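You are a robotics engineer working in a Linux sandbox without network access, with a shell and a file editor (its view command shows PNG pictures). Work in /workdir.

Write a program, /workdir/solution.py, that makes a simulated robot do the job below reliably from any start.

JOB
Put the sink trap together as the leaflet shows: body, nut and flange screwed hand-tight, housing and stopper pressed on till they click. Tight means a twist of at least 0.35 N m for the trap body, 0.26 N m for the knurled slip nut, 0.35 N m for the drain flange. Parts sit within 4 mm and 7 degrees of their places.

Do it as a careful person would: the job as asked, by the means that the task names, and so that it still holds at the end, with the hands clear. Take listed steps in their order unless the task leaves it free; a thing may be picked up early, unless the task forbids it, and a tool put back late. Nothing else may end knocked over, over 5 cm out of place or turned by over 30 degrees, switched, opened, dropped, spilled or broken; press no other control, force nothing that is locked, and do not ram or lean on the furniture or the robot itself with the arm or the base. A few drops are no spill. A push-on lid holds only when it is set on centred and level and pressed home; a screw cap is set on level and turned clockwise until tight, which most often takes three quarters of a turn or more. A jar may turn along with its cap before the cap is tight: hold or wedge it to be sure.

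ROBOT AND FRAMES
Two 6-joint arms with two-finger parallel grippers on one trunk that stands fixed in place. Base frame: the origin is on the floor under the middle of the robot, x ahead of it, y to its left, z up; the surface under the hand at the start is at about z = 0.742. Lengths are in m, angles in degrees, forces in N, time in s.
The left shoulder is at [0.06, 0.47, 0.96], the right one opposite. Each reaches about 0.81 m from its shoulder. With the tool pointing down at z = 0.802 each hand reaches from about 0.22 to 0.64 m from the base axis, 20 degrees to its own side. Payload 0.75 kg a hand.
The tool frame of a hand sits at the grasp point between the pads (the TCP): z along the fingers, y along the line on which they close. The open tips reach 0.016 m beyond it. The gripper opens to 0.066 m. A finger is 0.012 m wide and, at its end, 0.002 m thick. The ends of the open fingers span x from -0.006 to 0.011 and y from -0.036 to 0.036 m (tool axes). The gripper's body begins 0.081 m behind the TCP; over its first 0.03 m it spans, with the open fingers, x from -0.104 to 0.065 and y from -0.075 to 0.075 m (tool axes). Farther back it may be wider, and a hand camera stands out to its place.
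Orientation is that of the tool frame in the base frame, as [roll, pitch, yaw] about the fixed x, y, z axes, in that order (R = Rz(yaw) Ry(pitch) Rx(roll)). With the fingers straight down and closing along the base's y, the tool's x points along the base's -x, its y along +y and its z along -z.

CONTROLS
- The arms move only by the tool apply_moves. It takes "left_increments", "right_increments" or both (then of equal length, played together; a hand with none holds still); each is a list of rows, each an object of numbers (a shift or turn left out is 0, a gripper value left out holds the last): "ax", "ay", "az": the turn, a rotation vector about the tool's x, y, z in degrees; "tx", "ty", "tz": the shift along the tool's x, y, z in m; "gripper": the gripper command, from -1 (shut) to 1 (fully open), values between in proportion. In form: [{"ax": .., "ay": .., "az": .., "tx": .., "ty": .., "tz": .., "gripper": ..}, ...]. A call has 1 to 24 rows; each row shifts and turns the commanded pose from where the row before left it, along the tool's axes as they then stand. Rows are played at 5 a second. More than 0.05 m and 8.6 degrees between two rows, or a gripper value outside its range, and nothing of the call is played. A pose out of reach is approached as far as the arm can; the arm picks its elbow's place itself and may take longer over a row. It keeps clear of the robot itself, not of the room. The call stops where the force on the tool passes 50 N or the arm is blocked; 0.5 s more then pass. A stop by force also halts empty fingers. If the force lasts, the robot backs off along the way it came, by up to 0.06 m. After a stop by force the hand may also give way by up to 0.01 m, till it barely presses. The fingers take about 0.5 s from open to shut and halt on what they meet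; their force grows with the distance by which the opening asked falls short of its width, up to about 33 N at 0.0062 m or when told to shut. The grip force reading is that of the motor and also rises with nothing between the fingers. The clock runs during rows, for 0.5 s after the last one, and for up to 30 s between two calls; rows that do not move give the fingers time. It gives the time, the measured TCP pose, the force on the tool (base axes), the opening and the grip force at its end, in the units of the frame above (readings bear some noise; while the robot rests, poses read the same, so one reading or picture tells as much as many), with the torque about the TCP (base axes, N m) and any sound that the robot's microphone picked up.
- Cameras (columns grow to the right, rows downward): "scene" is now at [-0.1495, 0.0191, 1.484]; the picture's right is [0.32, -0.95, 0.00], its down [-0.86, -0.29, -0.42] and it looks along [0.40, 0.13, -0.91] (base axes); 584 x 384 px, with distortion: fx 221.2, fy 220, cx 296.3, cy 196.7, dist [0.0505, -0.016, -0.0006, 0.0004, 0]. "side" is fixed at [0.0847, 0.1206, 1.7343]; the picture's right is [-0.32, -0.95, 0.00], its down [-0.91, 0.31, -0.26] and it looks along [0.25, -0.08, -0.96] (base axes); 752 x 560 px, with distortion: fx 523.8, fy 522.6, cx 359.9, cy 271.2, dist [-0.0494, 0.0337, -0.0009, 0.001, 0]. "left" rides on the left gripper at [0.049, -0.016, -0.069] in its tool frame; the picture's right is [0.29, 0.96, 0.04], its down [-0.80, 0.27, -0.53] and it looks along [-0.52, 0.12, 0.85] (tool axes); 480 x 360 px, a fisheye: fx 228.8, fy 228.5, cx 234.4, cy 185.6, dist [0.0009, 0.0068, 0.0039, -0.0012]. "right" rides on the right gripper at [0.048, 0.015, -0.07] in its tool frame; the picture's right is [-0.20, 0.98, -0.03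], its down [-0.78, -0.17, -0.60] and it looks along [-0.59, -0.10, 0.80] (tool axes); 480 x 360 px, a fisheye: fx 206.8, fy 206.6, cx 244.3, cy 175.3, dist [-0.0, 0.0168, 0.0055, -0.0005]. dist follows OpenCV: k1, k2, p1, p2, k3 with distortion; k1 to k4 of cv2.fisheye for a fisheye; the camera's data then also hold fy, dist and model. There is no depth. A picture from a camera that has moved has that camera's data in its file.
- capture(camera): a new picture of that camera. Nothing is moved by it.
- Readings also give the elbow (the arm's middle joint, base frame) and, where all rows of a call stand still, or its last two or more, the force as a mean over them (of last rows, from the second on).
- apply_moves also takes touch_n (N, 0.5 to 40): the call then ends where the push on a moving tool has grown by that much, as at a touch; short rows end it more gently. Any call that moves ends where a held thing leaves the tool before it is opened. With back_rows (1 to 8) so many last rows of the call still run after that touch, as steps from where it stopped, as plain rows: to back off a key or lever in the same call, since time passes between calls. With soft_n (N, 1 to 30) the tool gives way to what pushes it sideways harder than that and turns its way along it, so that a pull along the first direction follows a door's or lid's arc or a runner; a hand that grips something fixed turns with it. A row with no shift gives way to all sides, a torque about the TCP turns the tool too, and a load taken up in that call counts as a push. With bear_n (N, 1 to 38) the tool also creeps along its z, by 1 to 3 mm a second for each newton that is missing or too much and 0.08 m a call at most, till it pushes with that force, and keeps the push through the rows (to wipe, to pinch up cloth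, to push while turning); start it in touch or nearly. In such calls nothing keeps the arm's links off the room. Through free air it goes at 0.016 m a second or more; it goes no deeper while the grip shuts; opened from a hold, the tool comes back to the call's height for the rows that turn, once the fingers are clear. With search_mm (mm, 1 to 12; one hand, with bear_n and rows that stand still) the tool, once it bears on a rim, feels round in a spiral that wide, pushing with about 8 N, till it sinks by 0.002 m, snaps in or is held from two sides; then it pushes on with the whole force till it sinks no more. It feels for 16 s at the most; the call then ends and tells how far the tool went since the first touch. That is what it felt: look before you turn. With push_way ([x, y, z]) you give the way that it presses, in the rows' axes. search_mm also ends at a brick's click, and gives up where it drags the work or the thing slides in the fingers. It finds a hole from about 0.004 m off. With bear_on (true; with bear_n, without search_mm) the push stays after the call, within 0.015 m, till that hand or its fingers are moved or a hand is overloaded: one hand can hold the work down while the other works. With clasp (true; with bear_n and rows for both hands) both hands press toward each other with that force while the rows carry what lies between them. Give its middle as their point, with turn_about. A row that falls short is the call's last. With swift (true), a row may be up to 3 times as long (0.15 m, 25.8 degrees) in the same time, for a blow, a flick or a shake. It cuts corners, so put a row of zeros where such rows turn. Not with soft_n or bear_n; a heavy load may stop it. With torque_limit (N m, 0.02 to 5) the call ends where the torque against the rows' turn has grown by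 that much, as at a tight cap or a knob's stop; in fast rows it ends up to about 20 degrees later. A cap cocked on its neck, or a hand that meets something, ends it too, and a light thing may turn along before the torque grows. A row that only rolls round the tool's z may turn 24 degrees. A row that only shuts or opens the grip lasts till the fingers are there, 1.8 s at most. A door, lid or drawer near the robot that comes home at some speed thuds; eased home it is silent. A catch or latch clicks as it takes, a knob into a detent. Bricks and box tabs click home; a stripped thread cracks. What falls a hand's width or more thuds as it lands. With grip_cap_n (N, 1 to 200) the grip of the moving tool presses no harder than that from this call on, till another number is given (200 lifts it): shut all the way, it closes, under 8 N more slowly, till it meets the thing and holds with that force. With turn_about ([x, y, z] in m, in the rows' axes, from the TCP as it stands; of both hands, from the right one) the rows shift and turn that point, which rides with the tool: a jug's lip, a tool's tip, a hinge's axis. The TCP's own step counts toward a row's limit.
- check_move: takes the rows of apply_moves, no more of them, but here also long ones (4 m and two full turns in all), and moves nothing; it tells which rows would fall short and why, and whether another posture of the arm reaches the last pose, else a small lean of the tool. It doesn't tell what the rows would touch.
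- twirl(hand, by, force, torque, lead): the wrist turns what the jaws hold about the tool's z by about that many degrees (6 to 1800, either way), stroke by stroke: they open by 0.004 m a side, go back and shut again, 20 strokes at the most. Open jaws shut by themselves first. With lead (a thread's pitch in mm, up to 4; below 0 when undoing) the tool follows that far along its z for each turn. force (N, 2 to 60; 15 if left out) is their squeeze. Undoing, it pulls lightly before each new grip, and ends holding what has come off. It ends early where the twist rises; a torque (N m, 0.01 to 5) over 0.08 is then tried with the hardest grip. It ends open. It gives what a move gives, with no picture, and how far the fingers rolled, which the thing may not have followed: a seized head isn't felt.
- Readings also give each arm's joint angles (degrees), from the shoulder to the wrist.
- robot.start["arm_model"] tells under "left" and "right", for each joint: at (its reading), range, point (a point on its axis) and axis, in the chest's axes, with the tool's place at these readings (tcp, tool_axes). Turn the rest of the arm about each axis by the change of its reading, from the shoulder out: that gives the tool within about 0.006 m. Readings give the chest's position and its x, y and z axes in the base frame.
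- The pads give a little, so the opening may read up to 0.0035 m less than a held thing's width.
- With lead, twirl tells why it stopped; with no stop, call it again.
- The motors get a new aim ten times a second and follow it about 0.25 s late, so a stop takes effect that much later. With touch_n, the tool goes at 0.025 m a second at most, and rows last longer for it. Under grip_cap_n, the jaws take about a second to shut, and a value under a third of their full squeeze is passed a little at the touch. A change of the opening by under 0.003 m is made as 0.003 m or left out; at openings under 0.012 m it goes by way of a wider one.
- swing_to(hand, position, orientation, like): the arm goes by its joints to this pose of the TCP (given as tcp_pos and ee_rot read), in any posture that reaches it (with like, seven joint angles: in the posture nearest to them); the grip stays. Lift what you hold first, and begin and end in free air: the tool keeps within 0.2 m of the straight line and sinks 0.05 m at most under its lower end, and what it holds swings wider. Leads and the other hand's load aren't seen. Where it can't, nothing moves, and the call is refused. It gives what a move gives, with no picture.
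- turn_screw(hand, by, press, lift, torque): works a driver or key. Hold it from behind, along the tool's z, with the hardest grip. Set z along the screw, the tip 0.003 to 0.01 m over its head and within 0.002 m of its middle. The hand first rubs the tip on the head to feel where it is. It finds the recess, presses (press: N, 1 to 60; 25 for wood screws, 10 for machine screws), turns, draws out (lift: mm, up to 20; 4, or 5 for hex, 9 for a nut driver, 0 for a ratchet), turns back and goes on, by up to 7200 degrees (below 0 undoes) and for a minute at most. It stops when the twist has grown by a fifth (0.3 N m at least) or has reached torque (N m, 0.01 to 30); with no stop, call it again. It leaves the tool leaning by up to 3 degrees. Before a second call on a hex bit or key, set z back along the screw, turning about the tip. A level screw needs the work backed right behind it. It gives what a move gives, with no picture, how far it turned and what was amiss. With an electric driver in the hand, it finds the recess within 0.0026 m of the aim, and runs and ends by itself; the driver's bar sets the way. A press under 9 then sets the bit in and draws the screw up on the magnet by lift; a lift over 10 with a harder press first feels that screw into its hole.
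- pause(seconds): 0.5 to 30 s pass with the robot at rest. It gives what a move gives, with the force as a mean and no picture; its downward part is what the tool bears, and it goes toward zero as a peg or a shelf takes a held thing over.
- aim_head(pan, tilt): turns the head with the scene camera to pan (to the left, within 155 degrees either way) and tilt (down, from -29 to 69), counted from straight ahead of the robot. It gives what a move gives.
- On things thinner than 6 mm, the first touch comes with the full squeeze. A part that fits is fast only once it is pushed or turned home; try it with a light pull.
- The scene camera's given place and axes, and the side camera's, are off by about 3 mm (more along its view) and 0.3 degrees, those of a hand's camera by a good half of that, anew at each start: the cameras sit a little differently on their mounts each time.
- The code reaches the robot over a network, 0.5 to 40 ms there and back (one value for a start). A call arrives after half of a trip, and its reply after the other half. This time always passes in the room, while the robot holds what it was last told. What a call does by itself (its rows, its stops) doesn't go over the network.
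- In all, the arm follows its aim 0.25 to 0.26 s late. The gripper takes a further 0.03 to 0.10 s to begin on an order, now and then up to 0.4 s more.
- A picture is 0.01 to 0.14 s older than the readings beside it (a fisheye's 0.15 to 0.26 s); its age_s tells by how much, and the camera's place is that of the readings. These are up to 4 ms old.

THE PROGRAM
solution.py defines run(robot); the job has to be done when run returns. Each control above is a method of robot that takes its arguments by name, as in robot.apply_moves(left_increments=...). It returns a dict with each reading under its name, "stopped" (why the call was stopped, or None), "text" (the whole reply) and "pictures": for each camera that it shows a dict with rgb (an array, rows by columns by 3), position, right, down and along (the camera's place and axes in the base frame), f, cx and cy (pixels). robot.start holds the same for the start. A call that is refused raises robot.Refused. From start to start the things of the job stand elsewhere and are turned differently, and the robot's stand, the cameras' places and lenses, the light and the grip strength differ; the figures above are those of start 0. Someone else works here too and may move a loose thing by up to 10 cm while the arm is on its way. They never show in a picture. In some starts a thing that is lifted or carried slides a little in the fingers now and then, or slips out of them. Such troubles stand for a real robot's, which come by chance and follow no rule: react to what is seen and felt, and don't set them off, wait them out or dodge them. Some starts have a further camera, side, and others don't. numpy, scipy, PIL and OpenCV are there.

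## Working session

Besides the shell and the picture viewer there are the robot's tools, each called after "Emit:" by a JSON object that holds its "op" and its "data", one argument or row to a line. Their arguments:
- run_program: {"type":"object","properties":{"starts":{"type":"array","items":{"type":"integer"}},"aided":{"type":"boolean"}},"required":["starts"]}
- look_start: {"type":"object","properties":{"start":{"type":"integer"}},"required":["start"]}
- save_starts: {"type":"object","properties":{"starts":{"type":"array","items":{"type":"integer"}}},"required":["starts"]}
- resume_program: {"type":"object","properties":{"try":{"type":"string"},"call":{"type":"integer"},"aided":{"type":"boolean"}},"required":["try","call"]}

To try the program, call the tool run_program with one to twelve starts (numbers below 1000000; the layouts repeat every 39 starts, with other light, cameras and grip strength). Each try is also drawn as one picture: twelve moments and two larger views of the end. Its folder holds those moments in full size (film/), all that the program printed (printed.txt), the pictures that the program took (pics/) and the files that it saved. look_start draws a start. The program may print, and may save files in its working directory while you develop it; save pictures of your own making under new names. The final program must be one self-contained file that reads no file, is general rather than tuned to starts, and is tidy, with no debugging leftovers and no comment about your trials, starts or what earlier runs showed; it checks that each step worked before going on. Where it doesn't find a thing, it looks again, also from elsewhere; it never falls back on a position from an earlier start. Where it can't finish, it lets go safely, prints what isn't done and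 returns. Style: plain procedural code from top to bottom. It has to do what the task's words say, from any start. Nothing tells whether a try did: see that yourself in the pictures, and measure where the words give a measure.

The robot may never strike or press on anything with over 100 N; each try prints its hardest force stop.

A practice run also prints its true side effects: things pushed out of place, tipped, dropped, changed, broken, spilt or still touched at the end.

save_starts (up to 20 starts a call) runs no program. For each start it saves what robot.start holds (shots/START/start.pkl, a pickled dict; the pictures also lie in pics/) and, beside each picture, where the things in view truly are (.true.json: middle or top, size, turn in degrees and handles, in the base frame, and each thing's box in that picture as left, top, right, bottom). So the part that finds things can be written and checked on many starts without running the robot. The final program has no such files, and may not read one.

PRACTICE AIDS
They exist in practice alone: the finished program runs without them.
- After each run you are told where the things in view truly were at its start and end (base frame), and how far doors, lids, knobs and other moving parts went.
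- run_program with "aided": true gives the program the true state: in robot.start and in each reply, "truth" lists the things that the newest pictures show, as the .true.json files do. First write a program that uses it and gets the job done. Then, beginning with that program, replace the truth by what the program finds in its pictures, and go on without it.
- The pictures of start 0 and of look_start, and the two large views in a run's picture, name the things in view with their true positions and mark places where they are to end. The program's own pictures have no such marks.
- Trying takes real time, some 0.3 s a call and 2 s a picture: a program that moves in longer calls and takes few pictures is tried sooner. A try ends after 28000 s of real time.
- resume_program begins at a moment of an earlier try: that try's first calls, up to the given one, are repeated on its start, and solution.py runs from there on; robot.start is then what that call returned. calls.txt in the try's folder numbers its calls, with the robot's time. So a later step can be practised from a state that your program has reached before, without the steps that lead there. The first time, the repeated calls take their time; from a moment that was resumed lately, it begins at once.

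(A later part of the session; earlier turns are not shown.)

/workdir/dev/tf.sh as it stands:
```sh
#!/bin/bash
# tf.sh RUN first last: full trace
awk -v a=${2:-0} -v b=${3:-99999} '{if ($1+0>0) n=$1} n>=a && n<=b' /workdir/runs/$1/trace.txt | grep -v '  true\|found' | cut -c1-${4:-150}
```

```bash
cd /workdir && dev/tf.sh 065_start81 388 960 130 | grep -v " down \| fit " | awk '{printf "%s\n",$0}' | grep "turn\|reached\|shut\|TROUBLE" | awk 'NR<=95' | cut -c1-110
```

```text
412 reached 94.19 | z 93.1 gap 51.9 F [ 0.10 -0.40  1.30] Mz 0.00 
413 shut w 38.0 | z 92.7 gap 36.4 F [ 0.31 -0.89  3.72] Mz 0.01 
415 turn 45.0 -110.93 0.62 0.0 [ 399.93   67.35] | z 92.3 gap 36.4 F [-3.00  3.90 14.40] Mz 0.05 
416 turn 90.0 -66.03 0.71 0.0 [ 399.94   67.35] | z 92.1 gap 36.4 F [ 0.50 -0.80 13.40] Mz 0.05 
417 turn 135.0 -21.45 1.14 0.03 [ 400.89   69.61] | z 92.0 gap 36.4 F [-3.70  4.10 14.20] Mz 0.15 
418 turn 180.0 23.16 1.53 -0.02 [ 406.09   72.95] | z 91.9 gap 36.4 F [-0.70  4.00 14.30] Mz 0.20 
419 turn 225.0 67.88 1.81 0.02 [ 409.27   74.30] | z 91.8 gap 36.4 F [ 1.20 -0.10 12.50] Mz 0.24 
442 reached 93.16 | z 91.3 gap 52.0 F [ 0.60 -0.80  1.60] Mz -0.01 
443 shut w 38.0 | z 91.2 gap 35.4 F [-0.74  1.77  2.07] Mz 0.00 
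445 turn 1145.0 -110.51 0.4 0.03 [ 410.77   75.41] | z 90.5 gap 35.4 F [-2.70  2.70 22.00] Mz 0.10 
446 turn 1190.0 -65.62 0.5 0.0 [ 411.16   75.02] | z 90.3 gap 35.4 F [ 0.60 -1.00 25.00] Mz 0.03 
447 turn 1235.0 -20.73 0.61 -0.03 [ 410.96   74.75] | z 89.9 gap 35.4 F [ 0.30 -0.10 22.00] Mz 0.05 
448 turn 1280.0 23.67 1.21 0.02 [ 410.68   74.73] | z 89.7 gap 35.4 F [ 0.10 -0.50 20.40] Mz 0.18 
449 turn 1325.0 68.5 1.39 0.03 [ 412.15   76.34] | z 89.6 gap 35.4 F [ 1.30 -2.10 23.00] Mz 0.18 
450 turn 1370.0 111.99 2.9 0.03 [ 412.56   76.64] | z 89.4 gap 35.4 F [-0.40  1.30 22.90] Mz 0.34 
472 reached 91.68 | z 90.4 gap 52.0 F [ 0.40 -0.30  0.90] Mz -0.04 
473 shut w 38.0 | z 89.9 gap 35.4 F [-0.07 -0.33  2.26] Mz 0.00 
475 turn 1415.0 -112.84 2.25 -0.01 [ 415.20   78.45] | z 89.6 gap 35.4 F [-1.20  3.00 23.00] Mz 0.29 
497 reached 91.83 | z 91.1 gap 52.0 F [ 0.90 -2.20  0.80] Mz -0.03 
498 shut w 38.0 | z 90.6 gap 36.2 F [ 1.49 -0.90  5.55] Mz -0.02 
500 turn 1460.0 -111.74 1.52 0.05 [ 416.47   78.94] | z 90.0 gap 36.4 F [-1.20  0.90 23.00] Mz 0.17 
501 turn 1505.0 -68.35 3.14 0.02 [ 420.42   82.41] | z 89.8 gap 36.2 F [ 2.90 -3.00 27.70] Mz 0.49 
522 reached 91.36 | z 90.8 gap 52.0 F [-1.70  1.10  0.80] Mz 0.01 
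523 shut w 38.0 | z 90.7 gap 36.0 F [-0.73  0.59  4.27] Mz 0.03 
525 turn 1550.0 -112.06 1.89 0.02 [ 421.09   82.91] | z 90.5 gap 36.0 F [-1.40  1.10 22.30] Mz 0.30 
547 reached 91.49 | z 91.3 gap 52.0 F [-1.60  0.80  1.50] Mz 0.02 
548 shut w 38.0 | z 91.2 gap 36.2 F [-3.04  2.43  2.34] Mz 0.03 
550 turn 1595.0 -111.53 1.47 0.02 [ 420.93   82.20] | z 90.4 gap 36.2 F [-0.60  0.50 24.90] Mz 0.22 
551 turn 1640.0 -66.82 1.76 0.03 [ 423.38   83.94] | z 90.1 gap 36.2 F [ 1.80 -2.10 28.00] Mz 0.22 
552 turn 1685.0 -22.2 2.14 0.01 [ 423.96   84.70] | z 90.1 gap 36.2 F [  0.60   1.00  22.50] Mz 0.25 
553 turn 1730.0 22.36 2.57 0.03 [ 425.42   85.83] | z 89.8 gap 36.2 F [  1.70   0.30  26.90] Mz 0.38 
585 reached 67.06 | z 66.8 gap 66.0 F [-0.20  0.10  0.90] Mz 0.03 
586 shut w 51.3 | z 66.4 gap 50.8 F [-0.98  0.53  1.95] Mz 0.01 
605 shut w 51.3 | z 85.0 gap 50.2 F [-2.24 -3.03  3.05] Mz -0.06 
607 turn 1736.0 -25.58 0.52 -0.07 [ 425.68   86.79] | z 137.7 gap 50.8 F [-0.30  0.20 -9.20] Mz 0.05 
608 turn 1742.0 -19.83 0.77 -0.06 [ 425.59   86.70] | z 137.7 gap 50.8 F [ 1.50 -4.20 -8.20] Mz 0.05 
609 turn 1748.0 -13.59 0.53 -0.05 [ 425.49   86.60] | z 137.7 gap 50.8 F [ 3.80 -3.60 -8.50] Mz 0.03 
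610 turn 1754.0 -9.33 2.27 -0.25 [ 425.49   86.50] | z 137.7 gap 50.8 F [ 2.40 -4.00 -8.10] Mz 0.33 
611 turn 1756.0 -7.72 2.66 -0.32 [ 425.49   86.50] | z 137.7 gap 50.8 F [ 1.70 -2.60 -9.40] Mz 0.38 
612 turn 1758.0 -5.51 2.45 -0.27 [ 425.38   86.40] | z 137.7 gap 50.8 F [ 1.30 -3.10 -8.60] Mz 0.31 
613 turn 1760.0 -2.41 1.35 -0.16 [ 425.49   86.29] | z 137.7 gap 50.8 F [ 2.10 -4.30 -8.10] Mz 0.14 
614 turn 1766.0 4.27 0.67 -0.06 [ 425.20   86.10] | z 138.6 gap 50.8 F [ -0.70   0.80 -10.90] Mz 0.08 
615 turn 1772.0 10.27 0.68 -0.03 [ 425.32   85.89] | z 138.6 gap 50.8 F [ 4.40 -4.20 -7.10] Mz 0.06 
616 turn 1778.0 16.48 0.46 -0.01 [ 425.41   85.61] | z 139.0 gap 50.8 F [ 3.50 -5.50 -4.30] Mz 0.05 
617 turn 1784.0 22.27 0.67 -0.04 [ 425.62   85.51] | z 138.9 gap 50.8 F [ 1.00 -2.60 -9.70] Mz 0.04 
618 turn 1790.0 27.86 1.08 -0.07 [ 425.63   85.32] | z 138.9 gap 50.8 F [ 1.60 -2.70 -9.20] Mz 0.07 
619 turn 1796.0 34.1 0.84 -0.06 [ 425.53   85.21] | z 138.9 gap 50.8 F [ 0.20 -1.10 -8.10] Mz 0.08 
620 turn 1802.0 39.9 1.04 -0.07 [ 425.53   85.12] | z 138.9 gap 50.8 F [ 2.10 -2.80 -8.20] Mz 0.09 
621 turn 1808.0 46.07 0.87 -0.04 [ 425.32   85.22] | z 138.9 gap 50.8 F [ 2.90 -5.40 -7.50] Mz 0.06 
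622 turn 1814.0 52.21 0.73 -0.04 [ 425.64   84.53] | z 139.0 gap 50.8 F [ 2.10 -4.80 -8.60] Mz 0.08 
623 turn 1820.0 58.41 0.53 -0.03 [ 425.53   84.53] | z 139.0 gap 50.8 F [ 1.90 -3.60 -9.10] Mz 0.04 
624 turn 1826.0 64.11 0.84 -0.06 [ 425.45   84.52] | z 139.0 gap 50.8 F [ 2.50 -4.40 -9.20] Mz 0.04 
625 turn 1832.0 70.2 0.75 0.02 [ 425.34   84.54] | z 139.0 gap 50.8 F [ 2.10 -2.60 -8.50] Mz 0.04 
626 turn 1838.0 76.0 0.95 -0.03 [ 425.33   84.54] | z 138.9 gap 50.8 F [ 2.40 -2.90 -9.10] Mz 0.07 
627 turn 1844.0 82.09 0.85 -0.07 [ 425.33   84.54] | z 138.9 gap 50.8 F [ 1.90 -2.90 -8.30] Mz 0.02 
628 turn 1850.0 88.46 0.49 -0.01 [ 425.34   84.63] | z 138.9 gap 50.8 F [ 2.10 -3.10 -7.90] Mz 0.06 
629 turn 1856.0 94.25 0.69 -0.06 [ 425.54   84.54] | z 138.9 gap 50.8 F [ 3.40 -4.80 -3.80] Mz 0.04 
630 turn 1862.0 100.05 0.89 -0.01 [ 425.33   84.74] | z 138.9 gap 50.8 F [ 4.00 -3.30 -7.30] Mz 0.03 
631 turn 1868.0 106.1 0.84 -0.02 [ 425.42   84.83] | z 138.9 gap 50.8 F [ 3.80 -3.70 -7.90] Mz 0.04 
632 turn 1874.0 112.36 0.58 0.0 [ 425.41   84.94] | z 138.9 gap 50.8 F [ 3.20 -4.10 -7.50] Mz 0.01 
633 turn 1880.0 118.21 0.73 -0.02 [ 425.51   85.04] | z 138.9 gap 50.8 F [ 1.60 -3.00 -7.90] Mz 0.02 
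634 turn 1886.0 124.08 0.86 -0.04 [ 425.61   85.42] | z 138.9 gap 50.8 F [ 3.00 -2.50 -9.40] Mz 0.06 
635 turn 1892.0 129.98 0.96 -0.04 [ 425.80   85.53] | z 138.9 gap 50.8 F [ 0.30 -2.50 -8.20] Mz 0.06 
636 turn 1898.0 136.09 0.85 -0.02 [ 425.90   85.64] | z 138.9 gap 50.8 F [ 1.30 -1.70 -8.00] Mz 0.05 
637 turn 1904.0 141.9 1.04 -0.01 [ 426.10   85.73] | z 138.9 gap 50.8 F [ 2.90 -3.80 -8.30] Mz 0.06 
638 turn 1910.0 148.01 0.93 -0.02 [ 426.29   85.74] | z 139.0 gap 50.8 F [ 2.10 -3.20 -7.30] Mz 0.05 
639 turn 1916.0 154.16 0.78 -0.06 [ 426.50   85.84] | z 139.0 gap 50.8 F [ 3.20 -3.40 -7.50] Mz 0.07 
640 turn 1922.0 160.28 0.66 -0.01 [ 426.60   86.04] | z 139.1 gap 50.8 F [ 2.40 -3.70 -7.40] Mz 0.05 
684 reached 66.85 | z 65.8 gap 65.8 F [ 0.30 -1.20  2.10] Mz 0.00 
685 shut w 51.3 | z 65.5 gap 50.8 F [ 2.21 -1.75  7.01] Mz -0.01 
704 shut w 51.3 | z 85.6 gap 50.0 F [-2.29 -3.20  3.35] Mz -0.10 
706 turn 1928.0 -10.82 0.73 0.0 [ 425.43   84.67] | z 139.0 gap 50.8 F [-1.70  1.80 -9.20] Mz 0.06 
707 turn 1934.0 -4.74 0.65 -0.02 [ 425.45   84.37] | z 139.1 gap 50.8 F [ 3.40 -3.90 -7.30] Mz 0.07 
708 turn 1940.0 0.96 0.95 -0.02 [ 425.44   84.19] | z 139.1 gap 50.8 F [ 1.60 -3.20 -8.70] Mz 0.09 
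709 turn 1946.0 7.18 0.73 -0.05 [ 425.42   83.91] | z 140.3 gap 50.8 F [ -1.90   1.40 -10.40] Mz 0.04 
710 turn 1952.0 13.36 0.55 -0.03 [ 425.94   83.61] | z 140.8 gap 50.8 F [ 3.30 -3.80 -6.70] Mz 0.05 
711 turn 1958.0 19.29 0.62 -0.01 [ 425.32   83.88] | z 142.1 gap 50.8 F [-0.20  0.20 -8.60] Mz 0.06 
712 turn 1964.0 25.37 0.54 -0.04 [ 425.64   83.50] | z 142.1 gap 50.8 F [ 0.30 -1.60 -8.50] Mz 0.03 
713 turn 1970.0 31.02 0.89 0.0 [ 426.05   83.10] | z 141.8 gap 50.8 F [ 1.20 -0.90 -8.60] Mz 0.07 
714 turn 1976.0 37.49 0.42 -0.02 [ 425.74   83.20] | z 141.9 gap 50.8 F [-2.40  2.20 -9.90] Mz 0.06 
715 turn 1982.0 43.13 0.78 -0.03 [ 425.64   83.09] | z 141.8 gap 50.8 F [ 1.90 -4.10 -8.10] Mz 0.09 
716 turn 1988.0 49.17 0.74 -0.01 [ 425.54   83.00] | z 141.8 gap 50.8 F [ 1.50 -2.20 -7.90] Mz 0.06 
717 turn 1994.0 55.15 0.76 0.0 [ 425.86   82.62] | z 141.8 gap 50.8 F [ 4.30 -6.10 -4.50] Mz 0.06 
718 turn 2000.0 61.31 0.6 -0.04 [ 425.34   82.80] | z 141.9 gap 50.8 F [-1.20  1.00 -9.90] Mz 0.03 
719 turn 2006.0 67.11 0.8 0.01 [ 425.56   82.69] | z 141.8 gap 50.8 F [ 1.80 -2.10 -8.10] Mz 0.09 
720 turn 2012.0 73.21 0.7 0.01 [ 425.86   82.40] | z 141.8 gap 50.8 F [ 5.10 -4.60 -4.50] Mz 0.09 
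721 turn 2018.0 79.37 0.54 -0.03 [ 425.74   82.61] | z 141.8 gap 50.8 F [ 0.20 -0.80 -8.20] Mz -0.01 
722 turn 2024.0 85.18 0.73 -0.07 [ 425.77   82.60] | z 141.7 gap 50.8 F [ 1.70 -3.20 -8.40] Mz 0.09 
723 turn 2030.0 91.08 0.83 -0.02 [ 426.07   82.41] | z 141.7 gap 50.8 F [ 4.00 -5.40 -5.40] Mz 0.05 
724 turn 2036.0 97.28 0.63 -0.04 [ 426.06   82.42] | z 141.7 gap 50.8 F [ 4.20 -4.60 -4.90] Mz 0.07 
725 turn 2042.0 103.27 0.64 -0.05 [ 425.75   82.83] | z 141.5 gap 50.8 F [ 3.30 -3.20 -7.10] Mz 0.06 
726 turn 2048.0 109.18 0.73 -0.03 [ 424.94   83.49] | z 141.7 gap 50.8 F [ 4.00 -3.30 -7.70] Mz 0.05 
727 turn 2054.0 115.09 0.82 -0.03 [ 425.04   83.68] | z 141.7 gap 50.8 F [ 1.30 -0.30 -8.40] Mz 0.03 
728 turn 2060.0 121.15 0.76 -0.02 [ 425.14   83.77] | z 141.7 gap 50.8 F [ 1.20 -0.50 -7.70] Mz 0.05 
729 turn 2066.0 126.99 0.92 -0.05 [ 425.23   83.88] | z 141.7 gap 50.8 F [ 0.20 -0.80 -7.90] Mz 0.05 
```

```bash
cd /workdir && grep "true strainer\|seated" runs/065_start84/trace.txt | cut -c1-120; cat dev/audit.py | head -50
```

```text
186 seated -0.11 -0.44 | z 94.0 gap 65.8 F [-1.40 -1.50 -0.10] Mz -0.05 
  true strainer [ 1.05  1.05  7.82] yaw 38.0 tilt 0 @ 186
  true strainer [ 1.05  1.05  7.82] yaw 37.0 tilt 0 @ 320
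634 seated -0.07 -0.34 | z 174.2 gap 66.0 F [-0.70  0.40  0.70] Mz 0.00 
  true strainer [ 1.05  1.05  7.82] yaw 18.0 tilt 0 @ 655
from off import *
import re
for k in sys.argv[1:]:
    d=rundir(k); L=read(d); T={}; Y={}; s=None
    pairs=dict(body='cup',nut='body',flange='housing'); hist={p:{} for p in pairs}
    for n,name,kw,r in L:
        now={t['name']:t for t in r.get('truth') or []}; T.update(now)
        if s is None and 'inlet pipe' in now: s=now['inlet pipe']['size'][2]/.075
        for p,ref in pairs.items():
            if LONG[p] in now and LONG[ref] in now: hist[p][n]=now[LONG[ref]]['yaw']-now[LONG[p]]['yaw']
    tw={}; rings={}; rests={}
    for l in open(d+'/trace.txt'):
        w=l.split()
        if '===== take' in l: cur=w[3]
        if w[1]=='turn': tw.setdefault(cur,[]).append((int(w[0]),float(w[2]),float(re.search(r'Mz (\S+)',l)[1]),float(w[5])))
        if w[1]=='ring': rings.setdefault(cur[0],[]).append(w[2][:2] if w[2]=='spread' else w[2][0]+'%.0f'%float(w[3]))
        if w[1]=='rests': rests.setdefault(cur[:3],[]).append(round(float(w[2])))
    out=[]
    for p,v in tw.items():
        v=np.array(v); after=[y for n,y in hist[p].items() if n>=v[-1,0]]
        out.append('%s %.0f° %.2f/%.2f back %s'%(p,v[-1,1],np.convolve(v[-12:,2],[.5,.5]).max(),np.convolve(-v[-12:,3],[.5,.5]).max(),'%.0f'%((after[0]-after[-1]+180)%360-180) if after else '?'))
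    if T:
        c=true_part(T,'cup',s).frame[:3,3]
        e={p:(true_part(T,p,s).frame[:3,3]-c-UP*STEPS[p].home*MM*s)/MM for p in SHAPES}; wp=max(e,key=lambda p:length(e[p])); wt=max(SHAPES,key=lambda p:T[LONG[p]].get('tilt',0))
        out.append('off %s %.1f tilt %s %d'%(wp,length(e[wp]),wt,T[LONG[wt]].get('tilt',0)))
    print(k,' | '.join(out)); print('     ',*[a+':'+' '.join(b) for a,b in rings.items()],{a:b for a,b in rests.items() if len(b)>1} or '')
```

Emit:
{"op": "run_program", "data": {
  "starts": [86,90,93,97,100,101],
  "aided": true
}}

```text
start 86: the program ran to its end; ended at 1888 s after 1572 calls; force stops 0; side effects: none; picture: runs/066_start86/film.png
truly, at the start (base frame, m): trap cup middle [0.364, 0.025, 0.766], turned -126.0 degrees; hair strainer middle [0.499, -0.007, 0.768], turned -85.0 degrees; black gasket middle [0.386, 0.293, 0.747], turned 72.0 degrees; inlet pipe middle [0.448, 0.115, 0.779], turned 81.0 degrees; blue slip washer middle [0.379, 0.207, 0.749], turned 104.0 degrees; red basin seal middle [0.378, 0.122, 0.75], turned 87.0 degrees; trap body middle [0.54, -0.11, 0.768], turned -159.0 degrees; knurled slip nut middle [0.3, -0.148, 0.748], turned 178.0 degrees; brass drain housing middle [0.548, -0.266, 0.759], turned 67.0 degrees; drain flange middle [0.377, -0.077, 0.75], turned 38.0 degrees; pop-up stopper middle [0.292, -0.247, 0.753], turned 22.0 degrees; plumbing board middle [0.44, -0.001, 0.739], turned -93.0 degrees
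truly, at the end (base frame, m): trap cup middle [0.367, 0.038, 0.766], turned -141.0 degrees; hair strainer middle [0.368, 0.039, 0.777], turned -87.0 degrees; black gasket middle [0.367, 0.037, 0.783], turned 45.0 degrees; inlet pipe middle [0.368, 0.038, 0.851], turned 130.0 degrees; blue slip washer middle [0.367, 0.038, 0.848], turned 130.0 degrees; red basin seal middle [0.368, 0.038, 0.916], turned 94.0 degrees; trap body middle [0.37, 0.049, 0.815], turned -15.0 degrees; knurled slip nut middle [0.367, 0.038, 0.846], turned 147.0 degrees; brass drain housing middle [0.368, 0.038, 0.898], turned 105.0 degrees; drain flange middle [0.368, 0.038, 0.916], turned 100.0 degrees; pop-up stopper middle [0.368, 0.038, 0.925], turned -157.0 degrees; coral towel middle [0.6, -0.545, 0.754], its own corners [[0.566, -0.43, 0.738], [0.522, -0.535, 0.739], [0.495, -0.653, 0.74], [0.596, -0.451, 0.775]], 29% lying open
off [-4.57  3.07 -0.08] worst 6.0 scale 1.085 checkpoint 88
cup done at 156 s checkpoint 130
strainer done at 237 s checkpoint 191
gasket done at 325 s checkpoint 267
body done at 651 s checkpoint 532
pipe done at 718 s checkpoint 591
washer done at 805 s checkpoint 667
nut done at 1202 s checkpoint 1000
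housing done at 1303 s checkpoint 1080
seal done at 1384 s checkpoint 1148
flange done at 1762 s checkpoint 1481
stopper done at 1874 s checkpoint 1564
The trap is put together.

start 90: the program ran to its end; ended at 1934 s after 1550 calls; force stops 0; side effects: none; picture: runs/066_start90/film.png
truly, at the start (base frame, m): trap cup middle [0.463, -0.059, 0.771], turned 96.0 degrees; hair strainer middle [0.611, 0.069, 0.773], turned 6.0 degrees; black gasket middle [0.469, 0.254, 0.755], turned -88.0 degrees; inlet pipe middle [0.616, 0.018, 0.782], turned -67.0 degrees; blue slip washer middle [0.47, 0.17, 0.757], turned 90.0 degrees; red basin seal middle [0.454, 0.086, 0.757], turned -92.0 degrees; trap body middle [0.614, -0.137, 0.773], turned 12.0 degrees; knurled slip nut middle [0.39, -0.076, 0.755], turned 68.0 degrees; brass drain housing middle [0.385, -0.199, 0.765], turned -145.0 degrees; drain flange middle [0.489, -0.142, 0.756], turned -159.0 degrees; pop-up stopper middle [0.561, -0.299, 0.759], turned 79.0 degrees; plumbing board middle [0.515, -0.035, 0.747], turned -96.0 degrees
truly, at the end (base frame, m): trap cup middle [0.425, -0.151, 0.771], turned 52.0 degrees; hair strainer middle [0.426, -0.151, 0.78], turned -49.0 degrees; black gasket middle [0.425, -0.151, 0.785], turned -51.0 degrees; inlet pipe middle [0.425, -0.152, 0.844], turned -130.0 degrees; blue slip washer middle [0.425, -0.151, 0.842], turned 118.0 degrees; red basin seal middle [0.424, -0.152, 0.9], turned -99.0 degrees; trap body middle [0.415, -0.15, 0.813], turned 84.0 degrees; knurled slip nut middle [0.425, -0.151, 0.84], turned -23.0 degrees; brass drain housing middle [0.425, -0.152, 0.884], turned -163.0 degrees; drain flange middle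 [0.425, -0.152, 0.9], turned -80.0 degrees; pop-up stopper middle [0.425, -0.152, 0.908], turned 105.0 degrees; coral towel middle [0.651, -0.585, 0.762], its own corners [[0.621, -0.469, 0.747], [0.572, -0.573, 0.747], [0.541, -0.689, 0.748], [0.651, -0.491, 0.783]], 29% lying open
off [ 6.00  2.55 -2.44] worst 3.5 scale 0.941 checkpoint 88
cup done at 159 s checkpoint 130
strainer done at 247 s checkpoint 193
gasket done at 363 s checkpoint 275
body done at 676 s checkpoint 532
pipe done at 767 s checkpoint 595
washer done at 886 s checkpoint 681
nut done at 1235 s checkpoint 976
housing done at 1315 s checkpoint 1050
seal done at 1397 s checkpoint 1116
flange done at 1722 s checkpoint 1404
stopper: the right arm was stopped: stopped in row 10 (right hand): the held thing left the tool; the commanded pose is now the measured one
   at call 1425
stopper done at 1918 s checkpoint 1542
The trap is put together.

start 93: the program ran to its end; ended at 2371 s after 1892 calls; force stops 0; side effects: none; picture: runs/066_start93/film.png
truly, at the start (base frame, m): trap cup middle [0.439, 0.06, 0.781], turned 40.0 degrees; hair strainer middle [0.5, 0.092, 0.783], turned -117.0 degrees; black gasket middle [0.374, 0.274, 0.762], turned -86.0 degrees; inlet pipe middle [0.311, 0.137, 0.793], turned -28.0 degrees; blue slip washer middle [0.371, 0.197, 0.764], turned 97.0 degrees; red basin seal middle [0.367, 0.112, 0.764], turned 88.0 degrees; trap body middle [0.527, -0.007, 0.783], turned -160.0 degrees; knurled slip nut middle [0.556, -0.195, 0.763], turned -154.0 degrees; brass drain housing middle [0.37, -0.099, 0.774], turned 128.0 degrees; drain flange middle [0.344, -0.192, 0.764], turned -88.0 degrees; pop-up stopper middle [0.253, -0.226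, 0.766], turned -92.0 degrees; plumbing board middle [0.428, -0.009, 0.754], turned -92.0 degrees
truly, at the end (base frame, m): trap cup middle [0.351, 0.028, 0.781], turned -88.0 degrees; hair strainer middle [0.349, 0.027, 0.791], turned -138.0 degrees; black gasket middle [0.351, 0.028, 0.797], turned -123.0 degrees; inlet pipe middle [0.35, 0.028, 0.865], turned -33.0 degrees; blue slip washer middle [0.35, 0.028, 0.862], turned 125.0 degrees; red basin seal middle [0.351, 0.027, 0.929], turned 96.0 degrees; trap body middle [0.349, 0.039, 0.829], turned 9.0 degrees; knurled slip nut middle [0.351, 0.028, 0.86], turned 50.0 degrees; brass drain housing middle [0.35, 0.028, 0.911], turned 76.0 degrees; drain flange middle [0.35, 0.028, 0.929], turned -35.0 degrees; pop-up stopper middle [0.35, 0.028, 0.937], turned -161.0 degrees; coral towel middle [0.594, -0.551, 0.769], its own corners [[0.558, -0.436, 0.753], [0.515, -0.543, 0.754], [0.491, -0.661, 0.755], [0.589, -0.457, 0.79]], 29% lying open
off [ 5.34 -2.72  1.00] worst 3.0 scale 1.077 checkpoint 88
cup done at 160 s checkpoint 130
strainer done at 217 s checkpoint 183
gasket done at 337 s checkpoint 293
body: the fingers didn't shut on the body
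   at call 447
body: the fingers didn't shut on the body
   at call 516
body: the fingers didn't shut on the body
   at call 586
body done at 1024 s checkpoint 783
pipe done at 1088 s checkpoint 841
washer done at 1179 s checkpoint 918
nut done at 1581 s checkpoint 1267
housing done at 1684 s checkpoint 1349
seal done at 1766 s checkpoint 1417
flange done at 2122 s checkpoint 1724
stopper done at 2357 s checkpoint 1884
The trap is put together.

start 97: the program ran to its end; ended at 1979 s after 1614 calls; force stops 0; side effects: none; picture: runs/066_start97/film.png
truly, at the start (base frame, m): trap cup middle [0.531, 0.097, 0.774], turned 62.0 degrees; hair strainer middle [0.508, 0.293, 0.776], turned -22.0 degrees; black gasket middle [0.41, 0.316, 0.757], turned -84.0 degrees; inlet pipe middle [0.385, 0.055, 0.785], turned -159.0 degrees; blue slip washer middle [0.405, 0.231, 0.759], turned -97.0 degrees; red basin seal middle [0.409, 0.146, 0.759], turned 81.0 degrees; trap body middle [0.332, -0.042, 0.776], turned 69.0 degrees; knurled slip nut middle [0.321, -0.163, 0.757], turned 102.0 degrees; brass drain housing middle [0.553, -0.191, 0.767], turned -169.0 degrees; drain flange middle [0.445, -0.169, 0.758], turned -106.0 degrees; pop-up stopper middle [0.446, -0.253, 0.761], turned -4.0 degrees; plumbing board middle [0.472, 0.029, 0.749], turned -91.0 degrees
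truly, at the end (base frame, m): trap cup middle [0.409, -0.087, 0.774], turned -19.0 degrees; hair strainer middle [0.408, -0.087, 0.784], turned -28.0 degrees; black gasket middle [0.409, -0.087, 0.789], turned 32.0 degrees; inlet pipe middle [0.408, -0.087, 0.852], turned 141.0 degrees; blue slip washer middle [0.409, -0.087, 0.849], turned 70.0 degrees; red basin seal middle [0.408, -0.087, 0.912], turned -87.0 degrees; trap body middle [0.414, -0.096, 0.819], turned -149.0 degrees; knurled slip nut middle [0.409, -0.087, 0.848], turned -76.0 degrees; brass drain housing middle [0.408, -0.087, 0.895], turned -162.0 degrees; drain flange middle [0.408, -0.087, 0.912], turned -17.0 degrees; pop-up stopper middle [0.408, -0.087, 0.92], turned 15.0 degrees; coral towel middle [0.649, -0.511, 0.763], its own corners [[0.61, -0.398, 0.748], [0.57, -0.505, 0.748], [0.548, -0.624, 0.749], [0.641, -0.417, 0.784]], 29% lying open
off [ 4.66  0.97  2.65] worst 3.4 scale 0.999 checkpoint 88
cup done at 159 s checkpoint 131
strainer done at 235 s checkpoint 190
gasket done at 402 s checkpoint 332
body: the cup doesn't show where it was
   at call 540
body done at 859 s checkpoint 676
pipe done at 926 s checkpoint 736
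washer done at 1048 s checkpoint 828
nut done at 1411 s checkpoint 1148
housing done at 1497 s checkpoint 1227
seal done at 1603 s checkpoint 1299
flange done at 1877 s checkpoint 1530
stopper done at 1963 s checkpoint 1606
The trap is put together.

start 100: the program ran to its end; ended at 1979 s after 1605 calls; force stops 0; side effects: none; picture: runs/066_start100/film.png
truly, at the start (base frame, m): trap cup middle [0.404, 0.019, 0.782], turned 116.0 degrees; hair strainer middle [0.484, 0.093, 0.784], turned -124.0 degrees; black gasket middle [0.42, 0.279, 0.764], turned 114.0 degrees; inlet pipe middle [0.573, 0.08, 0.794], turned 111.0 degrees; blue slip washer middle [0.417, 0.195, 0.766], turned 107.0 degrees; red basin seal middle [0.415, 0.118, 0.766], turned 5.0 degrees; trap body middle [0.57, -0.163, 0.784], turned -34.0 degrees; knurled slip nut middle [0.597, -0.013, 0.764], turned 164.0 degrees; brass drain housing middle [0.511, -0.288, 0.775], turned 41.0 degrees; drain flange middle [0.484, -0.163, 0.766], turned -25.0 degrees; pop-up stopper middle [0.346, -0.056, 0.769], turned -164.0 degrees; plumbing board middle [0.463, -0.008, 0.756], turned -94.0 degrees
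truly, at the end (base frame, m): trap cup middle [0.413, -0.107, 0.782], turned 11.0 degrees; hair strainer middle [0.414, -0.107, 0.792], turned 109.0 degrees; black gasket middle [0.413, -0.107, 0.798], turned -173.0 degrees; inlet pipe middle [0.413, -0.107, 0.863], turned 82.0 degrees; blue slip washer middle [0.413, -0.108, 0.861], turned -68.0 degrees; red basin seal middle [0.414, -0.108, 0.927], turned 11.0 degrees; trap body middle [0.407, -0.117, 0.829], turned 150.0 degrees; knurled slip nut middle [0.413, -0.107, 0.859], turned 83.0 degrees; brass drain housing middle [0.414, -0.107, 0.909], turned 66.0 degrees; drain flange middle [0.414, -0.107, 0.927], turned 95.0 degrees; pop-up stopper middle [0.414, -0.107, 0.935], turned -83.0 degrees; coral towel middle [0.612, -0.554, 0.771], its own corners [[0.58, -0.438, 0.755], [0.533, -0.543, 0.756], [0.504, -0.66, 0.757], [0.61, -0.46, 0.792]], 29% lying open
off [-1.94  3.21  1.93] worst 2.5 scale 1.042 checkpoint 88
cup done at 160 s checkpoint 130
strainer done at 259 s checkpoint 208
gasket done at 398 s checkpoint 309
body: the fingers didn't shut on the body
   at call 329
body done at 806 s checkpoint 624
pipe done at 898 s checkpoint 695
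washer done at 1014 s checkpoint 778
nut done at 1369 s checkpoint 1075
housing done at 1455 s checkpoint 1152
seal done at 1543 s checkpoint 1224
flange done at 1859 s checkpoint 1510
stopper done at 1962 s checkpoint 1597
The trap is put together.

start 101: the program ran to its end; ended at 1784 s after 1576 calls; force stops 0; side effects: none; picture: runs/066_start101/film.png
truly, at the start (base frame, m): trap cup middle [0.571, 0.043, 0.771], turned -38.0 degrees; hair strainer middle [0.6, 0.262, 0.773], turned 29.0 degrees; black gasket middle [0.436, 0.345, 0.754], turned -89.0 degrees; inlet pipe middle [0.367, 0.077, 0.783], turned -172.0 degrees; blue slip washer middle [0.422, 0.262, 0.755], turned 92.0 degrees; red basin seal middle [0.429, 0.173, 0.756], turned -59.0 degrees; trap body middle [0.581, -0.039, 0.773], turned -35.0 degrees; knurled slip nut middle [0.32, 0.005, 0.754], turned 98.0 degrees; brass drain housing middle [0.421, -0.042, 0.764], turned -83.0 degrees; drain flange middle [0.547, -0.202, 0.755], turned -40.0 degrees; pop-up stopper middle [0.397, -0.315, 0.752], turned 67.0 degrees; plumbing board middle [0.469, 0.062, 0.745], turned -97.0 degrees
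truly, at the end (base frame, m): trap cup middle [0.436, 0.098, 0.771], turned -115.0 degrees; hair strainer middle [0.436, 0.097, 0.781], turned -6.0 degrees; black gasket middle [0.435, 0.098, 0.787], turned -110.0 degrees; inlet pipe middle [0.435, 0.098, 0.851], turned 129.0 degrees; blue slip washer middle [0.436, 0.098, 0.848], turned 125.0 degrees; trap body middle [0.426, 0.096, 0.817], turned 102.0 degrees; knurled slip nut middle [0.436, 0.098, 0.846], turned -172.0 degrees; brass drain housing middle [0.435, 0.098, 0.894], turned -115.0 degrees; drain flange middle [0.435, 0.098, 0.912], turned -157.0 degrees; pop-up stopper middle [0.435, 0.098, 0.92], turned -96.0 degrees; coral towel middle [0.593, -0.492, 0.76], its own corners [[0.566, -0.375, 0.745], [0.515, -0.477, 0.745], [0.482, -0.593, 0.746], [0.596, -0.397, 0.781]], 29% lying open
off [-1.92  3.54  3.05] worst 4.4 scale 1.015 checkpoint 88
cup done at 157 s checkpoint 130
strainer done at 216 s checkpoint 188
gasket done at 320 s checkpoint 287
body done at 642 s checkpoint 552
pipe done at 704 s checkpoint 612
washer done at 793 s checkpoint 691
nut done at 1150 s checkpoint 1025
housing done at 1236 s checkpoint 1104
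seal done at 1314 s checkpoint 1174
flange done at 1668 s checkpoint 1495
stopper done at 1770 s checkpoint 1568
The trap is put together.
```

```bash
cd /workdir && dev/tf.sh 066_start93 330 790 130 | grep "reached\|shut\|TROUBLE\|true body\|true cup\|shows" | cut -c1-120; echo; dev/tf.sh 066_start93 420 448 130 | cut -c1-130
```

```text
380 reached 94.87 | z 94.2 gap 57.0 F [-0.90  0.70  1.20] Mz -0.01 
381 shut w 43.1 | z 95.5 gap 40.3 F [-0.75  0.39  6.72] Mz 0.02 
413 reached 93.38 | z 93.2 gap 57.0 F [ 0.80  0.60  1.90] Mz 0.00 
414 shut w 43.1 | z 93.5 gap 40.3 F [ 1.03 -1.61  7.36] Mz -0.10 
446 reached 91.76 | z 90.1 gap 57.0 F [-0.70 -0.20  1.00] Mz -0.02 
447 shut w 43.1 | z 90.0 gap 53.1 F [ 1.37 -1.67  8.51] Mz -0.02 
447 TROUBLE the fingers didn't shut on the body ['add_part', 'screw', 'grip_from_above', 'shut_on']
492 shows on trap 0.47 [  0.95   0.71  50.10] | z 294.2 gap 65.0 F [ 0.74  0.05 -2.17] Mz -0.01 
515 reached 91.73 | z 91.3 gap 57.0 F [ 0.90 -0.10  1.60] Mz 0.02 
516 shut w 43.1 | z 91.0 gap 51.5 F [-0.57  0.73  3.17] Mz -0.01 
516 TROUBLE the fingers didn't shut on the body ['add_part', 'screw', 'grip_from_above', 'shut_on']
561 shows on trap 0.47 [  1.20   1.10  50.05] | z 292.2 gap 63.4 F [ 0.58  0.03 -2.09] Mz 0.02 
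585 reached 91.35 | z 89.9 gap 57.6 F [-0.20  0.50  0.60] Mz 0.00 
586 shut w 43.1 | z 90.0 gap 53.4 F [-1.31  1.62  6.06] Mz 0.02 
586 TROUBLE the fingers didn't shut on the body ['add_part', 'screw', 'grip_from_above', 'shut_on']
631 shows on trap 0.47 [  0.91   0.90  49.93] | z 293.3 gap 65.3 F [ 0.15 -0.12 -2.15] Mz -0.01 
654 reached 91.69 | z 91.4 gap 57.3 F [ 0.20 -0.60  1.70] Mz 0.00 
655 shut w 43.1 | z 92.2 gap 41.3 F [-0.28 -0.10  4.18] Mz -0.01 
687 reached 90.01 | z 89.2 gap 57.0 F [ 0.00 -0.20  0.90] Mz 0.03 
688 shut w 43.1 | z 90.4 gap 40.3 F [ 0.63 -0.13  5.83] Mz -0.05 
731 reached 64.29 | z 63.1 gap 65.9 F [-0.20 -0.80  0.90] Mz 0.01 
732 shut w 58.2 | z 62.2 gap 57.6 F [-0.17  0.03  1.99] Mz 0.01 
752 shut w 58.2 | z 105.5 gap 56.0 F [-0.79 -2.09  2.45] Mz 0.06 

420 turn 534.91 70.0 0.48 0.01 [ 353.60   25.65] | z 92.2 gap 40.3 F [  0.00   0.10  15.00] Mz 0.05 
421 turn 579.91 114.96 0.51 0.02 [ 353.57   24.68] | z 92.0 gap 40.3 F [ 1.80 -1.40 12.90] Mz 0.03 
422 turn 619.95 155.17 0.34 -0.03 [ 353.04   24.28] | z 91.8 gap 40.3 F [ 1.30 -2.50 11.00] Mz 0.03 
423 bear 0 | z 91.7 gap 40.3 F [ 1.25 -1.62  4.65] Mz -0.04 
431 fit body x1  score 0.44 moved [-1.17  1.50  0.02] tilt [ 0.00  0.00] z 45.7 | err [-0.27  1.62 -0.33] ttilt 0 yaw -47.0
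431 fit body x1  score 0.44 moved [ 0.01  0.01  0.11] tilt [ 0.00  0.00] z 45.8 | err [-0.26  1.63 -0.22] ttilt 0 yaw -47.0
434   down want 2.0 miss [ 0.11 -0.39  9.44] push 0.2 | z 112.4 gap 57.0 F [ 0.50 -1.40  1.90] Mz -0.01 
435   down want 2.0 miss [-0.37 -0.03  7.24] push 0.0 | z 110.4 gap 57.0 F [ 0.30 -0.50  1.20] Mz -0.03 
436   down want 2.0 miss [-0.39  0.19  5.93] push 0.3 | z 109.2 gap 57.0 F [-0.10 -1.10  0.30] Mz 0.02 
437   down want 2.1 miss [-0.30  0.17  3.12] push 0.0 | z 106.6 gap 57.0 F [ 0.20 -0.10  1.40] Mz 0.04 
438   down want 2.0 miss [-0.33  0.20  1.69] push 0.3 | z 105.2 gap 57.0 F [-0.10  0.30  1.70] Mz 0.00 
439   down want 1.7 miss [-0.22 -0.15  0.10] push 0.2 | z 103.8 gap 57.0 F [ 0.50 -0.80  1.30] Mz -0.03 
440   down want 2.0 miss [ 0.23 -0.74 11.94] push 0.3 | z 102.4 gap 57.0 F [ 0.00 -0.90  2.00] Mz -0.01 
441   down want 2.0 miss [ 0.13 -0.76  9.82] push 0.1 | z 100.4 gap 57.0 F [ 0.30 -1.30  1.50] Mz -0.05 
442   down want 2.0 miss [ 0.35  0.24  7.01] push 0.0 | z 97.8 gap 57.0 F [ 0.20 -1.80  1.70] Mz -0.02 
443   down want 2.6 miss [-0.05  0.73  4.91] push 0.2 | z 95.9 gap 57.0 F [ 1.40 -0.60  2.20] Mz -0.03 
444   down want 2.0 miss [-0.18  0.66  2.29] push 0.0 | z 93.4 gap 57.0 F [ 0.60  0.20  0.90] Mz 0.00 
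445   down want 2.0 miss [ 0.41 -0.12  1.41] push 1.1 | z 92.6 gap 57.0 F [ 0.40 -0.10  2.00] Mz -0.02 
446   down want 1.4 miss [ 0.36 -0.05 -1.33] push 0.0 | z 90.1 gap 57.0 F [-0.70 -0.20  1.00] Mz -0.02 
446 reached 91.76 | z 90.1 gap 57.0 F [-0.70 -0.20  1.00] Mz -0.02 
447 shut w 43.1 | z 90.0 gap 53.1 F [ 1.37 -1.67  8.51] Mz -0.02 
447 TROUBLE the fingers didn't shut on the body ['add_part', 'screw', 'grip_from_above', 'shut_on']
```

```bash
cd /workdir && dev/tf.sh 066_start100 309 335 130 | cut -c1-130; echo; dev/tf.sh 066_start97 530 541 170; dev/tf.sh 065_start83 496 505 170
```

```text
309 fit cup x1  score 0.48 moved [-2.49 -3.69  0.01] tilt [-0.00  0.00] z -2.0 | err [-0.17 -1.40 -1.23] ttilt 0 yaw 47.0
309 fit cup x1  score 0.47 moved [-0.06  0.01 -0.00] tilt [-0.00 -0.00] z -2.0 | err [-0.22 -1.39 -1.23] ttilt 0 yaw 47.0
309 ring seen 1.5 2.5 90.0 | z 88.6 gap 65.9 F [-2.10 -1.80  0.00] Mz 0.00 
309 ===== take body right 10.0 30.85 45.64 0.59 | z 88.6 gap 65.9 F [-2.10 -1.80  0.00] Mz 0.00 
313 fit body x1  score 0.42 moved [ 0.09  0.47 -1.22] tilt [ 0.00  0.00] z -1.8 | err [ 0.56 -0.53 -0.99] ttilt 0 yaw -34.0
316   down want 2.0 miss [-0.12 -0.51 12.31] push 0.0 | z 68.9 gap 56.0 F [ 0.90  0.40  2.60] Mz -0.02 
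317   down want 2.0 miss [-0.04 -0.42  9.82] push 0.0 | z 66.5 gap 56.0 F [-0.60  0.20  1.40] Mz 0.02 
318   down want 2.0 miss [-1.20 -0.35  6.04] push 0.0 | z 62.9 gap 56.0 F [-2.30 -0.50  1.00] Mz -0.05 
319   down want 2.4 miss [-0.97  0.14  3.72] push 0.1 | z 60.7 gap 56.0 F [-1.50 -0.70  1.30] Mz 0.00 
320   down want 2.0 miss [-0.34  0.03  2.42] push 0.4 | z 59.4 gap 56.0 F [-0.90 -0.50  0.60] Mz -0.02 
321   down want 2.0 miss [ 0.19  0.03  0.70] push 0.3 | z 57.8 gap 56.0 F [ 0.20 -0.40  2.00] Mz 0.00 
322   down want 2.0 miss [ 0.16 -0.19 11.34] push 0.0 | z 55.3 gap 56.0 F [-1.60 -1.00  0.60] Mz -0.03 
323   down want 2.0 miss [  1.08   0.34  10.91] push 1.6 | z 54.9 gap 56.0 F [ 1.10  0.50  1.70] Mz 0.03 
324   down want 2.0 miss [ 0.15 -0.38  7.91] push 0.3 | z 52.0 gap 56.0 F [ 1.30  0.50  1.40] Mz 0.01 
325   down want 2.4 miss [ 0.60 -0.08  6.30] push 0.5 | z 50.5 gap 56.0 F [ 0.60 -0.50  1.60] Mz 0.02 
326   down want 2.5 miss [-0.18  0.33  3.79] push 0.3 | z 48.1 gap 56.0 F [ 0.50 -0.20  1.60] Mz 0.00 
327   down want 2.0 miss [-0.40  0.22  1.20] push 0.0 | z 45.6 gap 56.0 F [ 0.90  1.00  2.40] Mz -0.02 
328   down want 1.2 miss [-0.70 -0.32 -0.72] push 0.0 | z 43.7 gap 56.0 F [-2.50 -1.50  0.00] Mz -0.03 
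329 shut w 41.7 | z 43.3 gap 49.8 F [-4.79 -2.68  1.52] Mz -0.01 
329 TROUBLE the fingers didn't shut on the body ['add_part', 'take', 'shut_on']

532 fit body x2  score 0.29 moved [ 6.69 -9.39 -7.48] tilt [ 0.83  0.92] z 157.4 | err [ 5.29 -8.23  4.69] ttilt 1 yaw -113.0
532 fit body x2  score 0.22 moved [-2.52  6.77 -3.89] tilt [ 0.83  0.92] z 161.0 | err [  9.27 -23.27   8.28] ttilt 1 yaw -113.0
532 fit cup x1  score 0.23 moved [ 0.12 -1.22 -0.00] tilt [ 0.00 -0.00] z 118.8 | err [  9.60 -23.96   9.23] ttilt 1 yaw 13.0
537   down want 2.0 miss [-2.74 -2.09 10.01] push 2.0 | z 76.9 gap 53.2 F [-7.10 -6.30  7.10] Mz -0.04 
538   down want 2.0 miss [-2.64 -2.09 10.00] push 4.0 | z 76.9 gap 53.2 F [-6.90 -7.60  8.30] Mz -0.04 
539   down want 2.0 miss [-2.54 -1.99 22.00] push 2.0 | z 76.9 gap 53.2 F [-6.90 -7.30 10.20] Mz -0.02 
540   down want 2.0 miss [-1.19 -0.98 21.81] push 3.8 | z 76.7 gap 53.5 F [-5.70 -8.50 13.00] Mz -0.05 
540 TROUBLE the cup doesn't show where it was ['add_part', 'screw', 'tighten_in_air', 'hold', 'check_trap']
497   down want 2.0 miss [-1.18 -1.02  7.17] push 0.3 | z 76.8 gap 51.2 F [-0.60 -1.30 -2.20] Mz -0.06 
498   down want 2.0 miss [-0.48 -0.89  5.27] push 0.2 | z 74.8 gap 51.2 F [-1.50  0.80 -1.60] Mz -0.02 
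499   down want 2.0 miss [-0.74 -1.34  2.35] push 0.0 | z 71.8 gap 51.2 F [-1.30 -0.90 -2.10] Mz -0.04 
500   down want 2.0 miss [-0.21 -0.74  1.25] push 0.5 | z 70.7 gap 51.2 F [-0.40  0.60 -2.00] Mz -0.04 
501   down want 1.3 miss [-0.25 -0.89 -0.65] push 0.0 | z 68.7 gap 51.2 F [-0.50 -0.60 -1.80] Mz 0.03 
502   down want 2.0 miss [ 0.33 -0.34 10.46] push 1.1 | z 67.8 gap 51.2 F [ 1.60  0.10 -2.50] Mz -0.02 
503   down want 2.0 miss [ 0.43  0.39  8.24] push 0.4 | z 65.5 gap 51.2 F [ 0.40 -0.80 -0.30] Mz -0.01 
504   down want 2.0 miss [ 0.52  0.50  8.16] push 2.4 | z 65.4 gap 51.2 F [-0.40 -0.20  4.60] Mz -0.05 
504 TROUBLE the cup doesn't show where it was ['add_part', 'screw', 'tighten_in_air', 'hold', 'check_trap']
```

```bash
cd /workdir && dev/tf.sh 065_start83 470 497 170 | grep -v " down "; dev/tf.sh 065_start83 505 700 170 | grep "fit body x2\|fit cup"; echo; dev/tf.sh 066_start97 505 532 170 | grep -v " down "; cat dev/looks.py | head -30; grep -h "fit body x2\|fit cup x1" runs/06[456]_*/trace.txt | awk '$3=="body"' | grep -v "z 4[0-9]\.\|z 5[0-9]\." | awk '{print $6}' | sort -n | tr '\n' ' '
```

```text
486 reached 66.18 | z 65.4 gap 65.8 F [ 1.00 -0.50  2.00] Mz 0.04 
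487 shut w 52.1 | z 65.2 gap 51.2 F [-0.32 -1.06  7.13] Mz 0.06 
492 fit body x2  score 0.28 moved [ 1.77 -0.90  0.32] tilt [ 0.58  0.54] z 134.8 | err [ 1.22 -1.65  1.59] ttilt 1 yaw 43.0
492 fit body x2  score 0.20 moved [ 3.88 -0.71 -0.12] tilt [ 0.58  0.54] z 134.3 | err [ 4.54 -1.46  1.15] ttilt 1 yaw 43.0
492 fit cup x1  score 0.15 moved [-1.60  2.52  0.01] tilt [-0.00 -0.00] z 90.1 | err [ 3.38  1.62 -0.38] ttilt 1 yaw -79.0
557 fit body x2  score 0.46 moved [ 0.10 -0.19 -0.06] tilt [ 0.00 -0.00] z 42.9 | err [ 0.18 -0.16  0.98] ttilt 0 yaw 43.0
596 fit body x2  score 0.29 moved [ 1.41 -1.34  0.99] tilt [ 0.54  0.82] z 136.2 | err [ 1.56 -1.15  2.01] ttilt 1 yaw 43.0
596 fit body x2  score 0.29 moved [ 1.41 -2.54  0.99] tilt [ 0.54  0.82] z 136.2 | err [ 1.56 -1.15  2.01] ttilt 1 yaw 43.0
596 fit cup x1  score 0.25 moved [-1.02  0.87  0.02] tilt [ 0.00 -0.00] z 92.5 | err [ 1.00 -0.87  0.94] ttilt 1 yaw -79.0
634 fit body x2  score 0.45 moved [ 2.17 -1.31 -0.00] tilt [-0.00 -0.00] z 42.4 | err [ 0.12  0.18  0.53] ttilt 0 yaw 41.0
668 fit body x2  score 0.38 moved [ 0.36  0.10 -0.63] tilt [ 0.00  0.00] z 41.7 | err [ 0.43  0.26 -0.22] ttilt 0 yaw 41.0

526 reached 64.11 | z 63.0 gap 66.0 F [ 0.20 -0.10  1.70] Mz -0.02 
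527 shut w 53.9 | z 62.9 gap 53.5 F [-0.53 -0.65  2.46] Mz -0.02 
532 fit body x2  score 0.29 moved [ 6.69 -9.39 -7.48] tilt [ 0.83  0.92] z 157.4 | err [ 5.29 -8.23  4.69] ttilt 1 yaw -113.0
532 fit body x2  score 0.22 moved [-2.52  6.77 -3.89] tilt [ 0.83  0.92] z 161.0 | err [  9.27 -23.27   8.28] ttilt 1 yaw -113.0
532 fit cup x1  score 0.23 moved [ 0.12 -1.22 -0.00] tilt [ 0.00 -0.00] z 118.8 | err [  9.60 -23.96   9.23] ttilt 1 yaw 13.0
"""looks.py RUN [first last]: overlay of every noted fit"""
from off import *
def replay(k):
    d=rundir(k); L=read(d); st=glob.glob(d+'/state_*.pkl') or glob.glob('/workdir/runs/*_'+d.split('_')[-1]+'/state_*.pkl')
    job=pickle.load(open(st[0],'rb')); job.truth={}
    job,shots=load(k,job)
    for n,tag,kw,i in job.notes:
        if tag!='look': continue
        for a,e in zip(job.arms,kw['errors']): a.errors=e
        job.scale=kw['scale']
        for nm,(F,h) in kw['parts'].items():
            job.parts[nm]=p=make_part(nm,F); p.hand=h and job.arms[h=='right']
        for k in range(kw.get('count',2 if kw['label'] in('target','held') else 1),0,-1): yield job,shots[i-k],kw,n
if __name__=='__main__':
    a,b=(int(sys.argv[2]),int(sys.argv[3])) if len(sys.argv)>2 else (0,1e9); ims=[];lab=[]
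    for job,sh,kw,n in replay(sys.argv[1]):
        if a<=n<=b: ims.append(overlay(job,sh,[job.parts[x] for x in kw['fit']],.055,320,list(job.parts.values()))); lab.append('%d %s'%(n,kw['label']))
    mont(ims,'/workdir/tmp/m.png',5,1,lab)
0.20 0.22 0.28 0.29 0.29 0.29 0.30 0.30 0.31 0.31 0.34 0.34 0.35 0.35 0.36 0.38 0.39 0.39 0.39 0.39 0.41 0.41 0.41 0.42 0.43 0.43 0.43 0.43 0.44 0.44 0.44 0.45 0.45 0.45 0.45 0.46 0.47 0.48 0.49 0.51 0.51 0.52 0.52 0.53 0.53 0.53 0.53 0.53 0.54 0.54 0.54 0.56 0.57 
```

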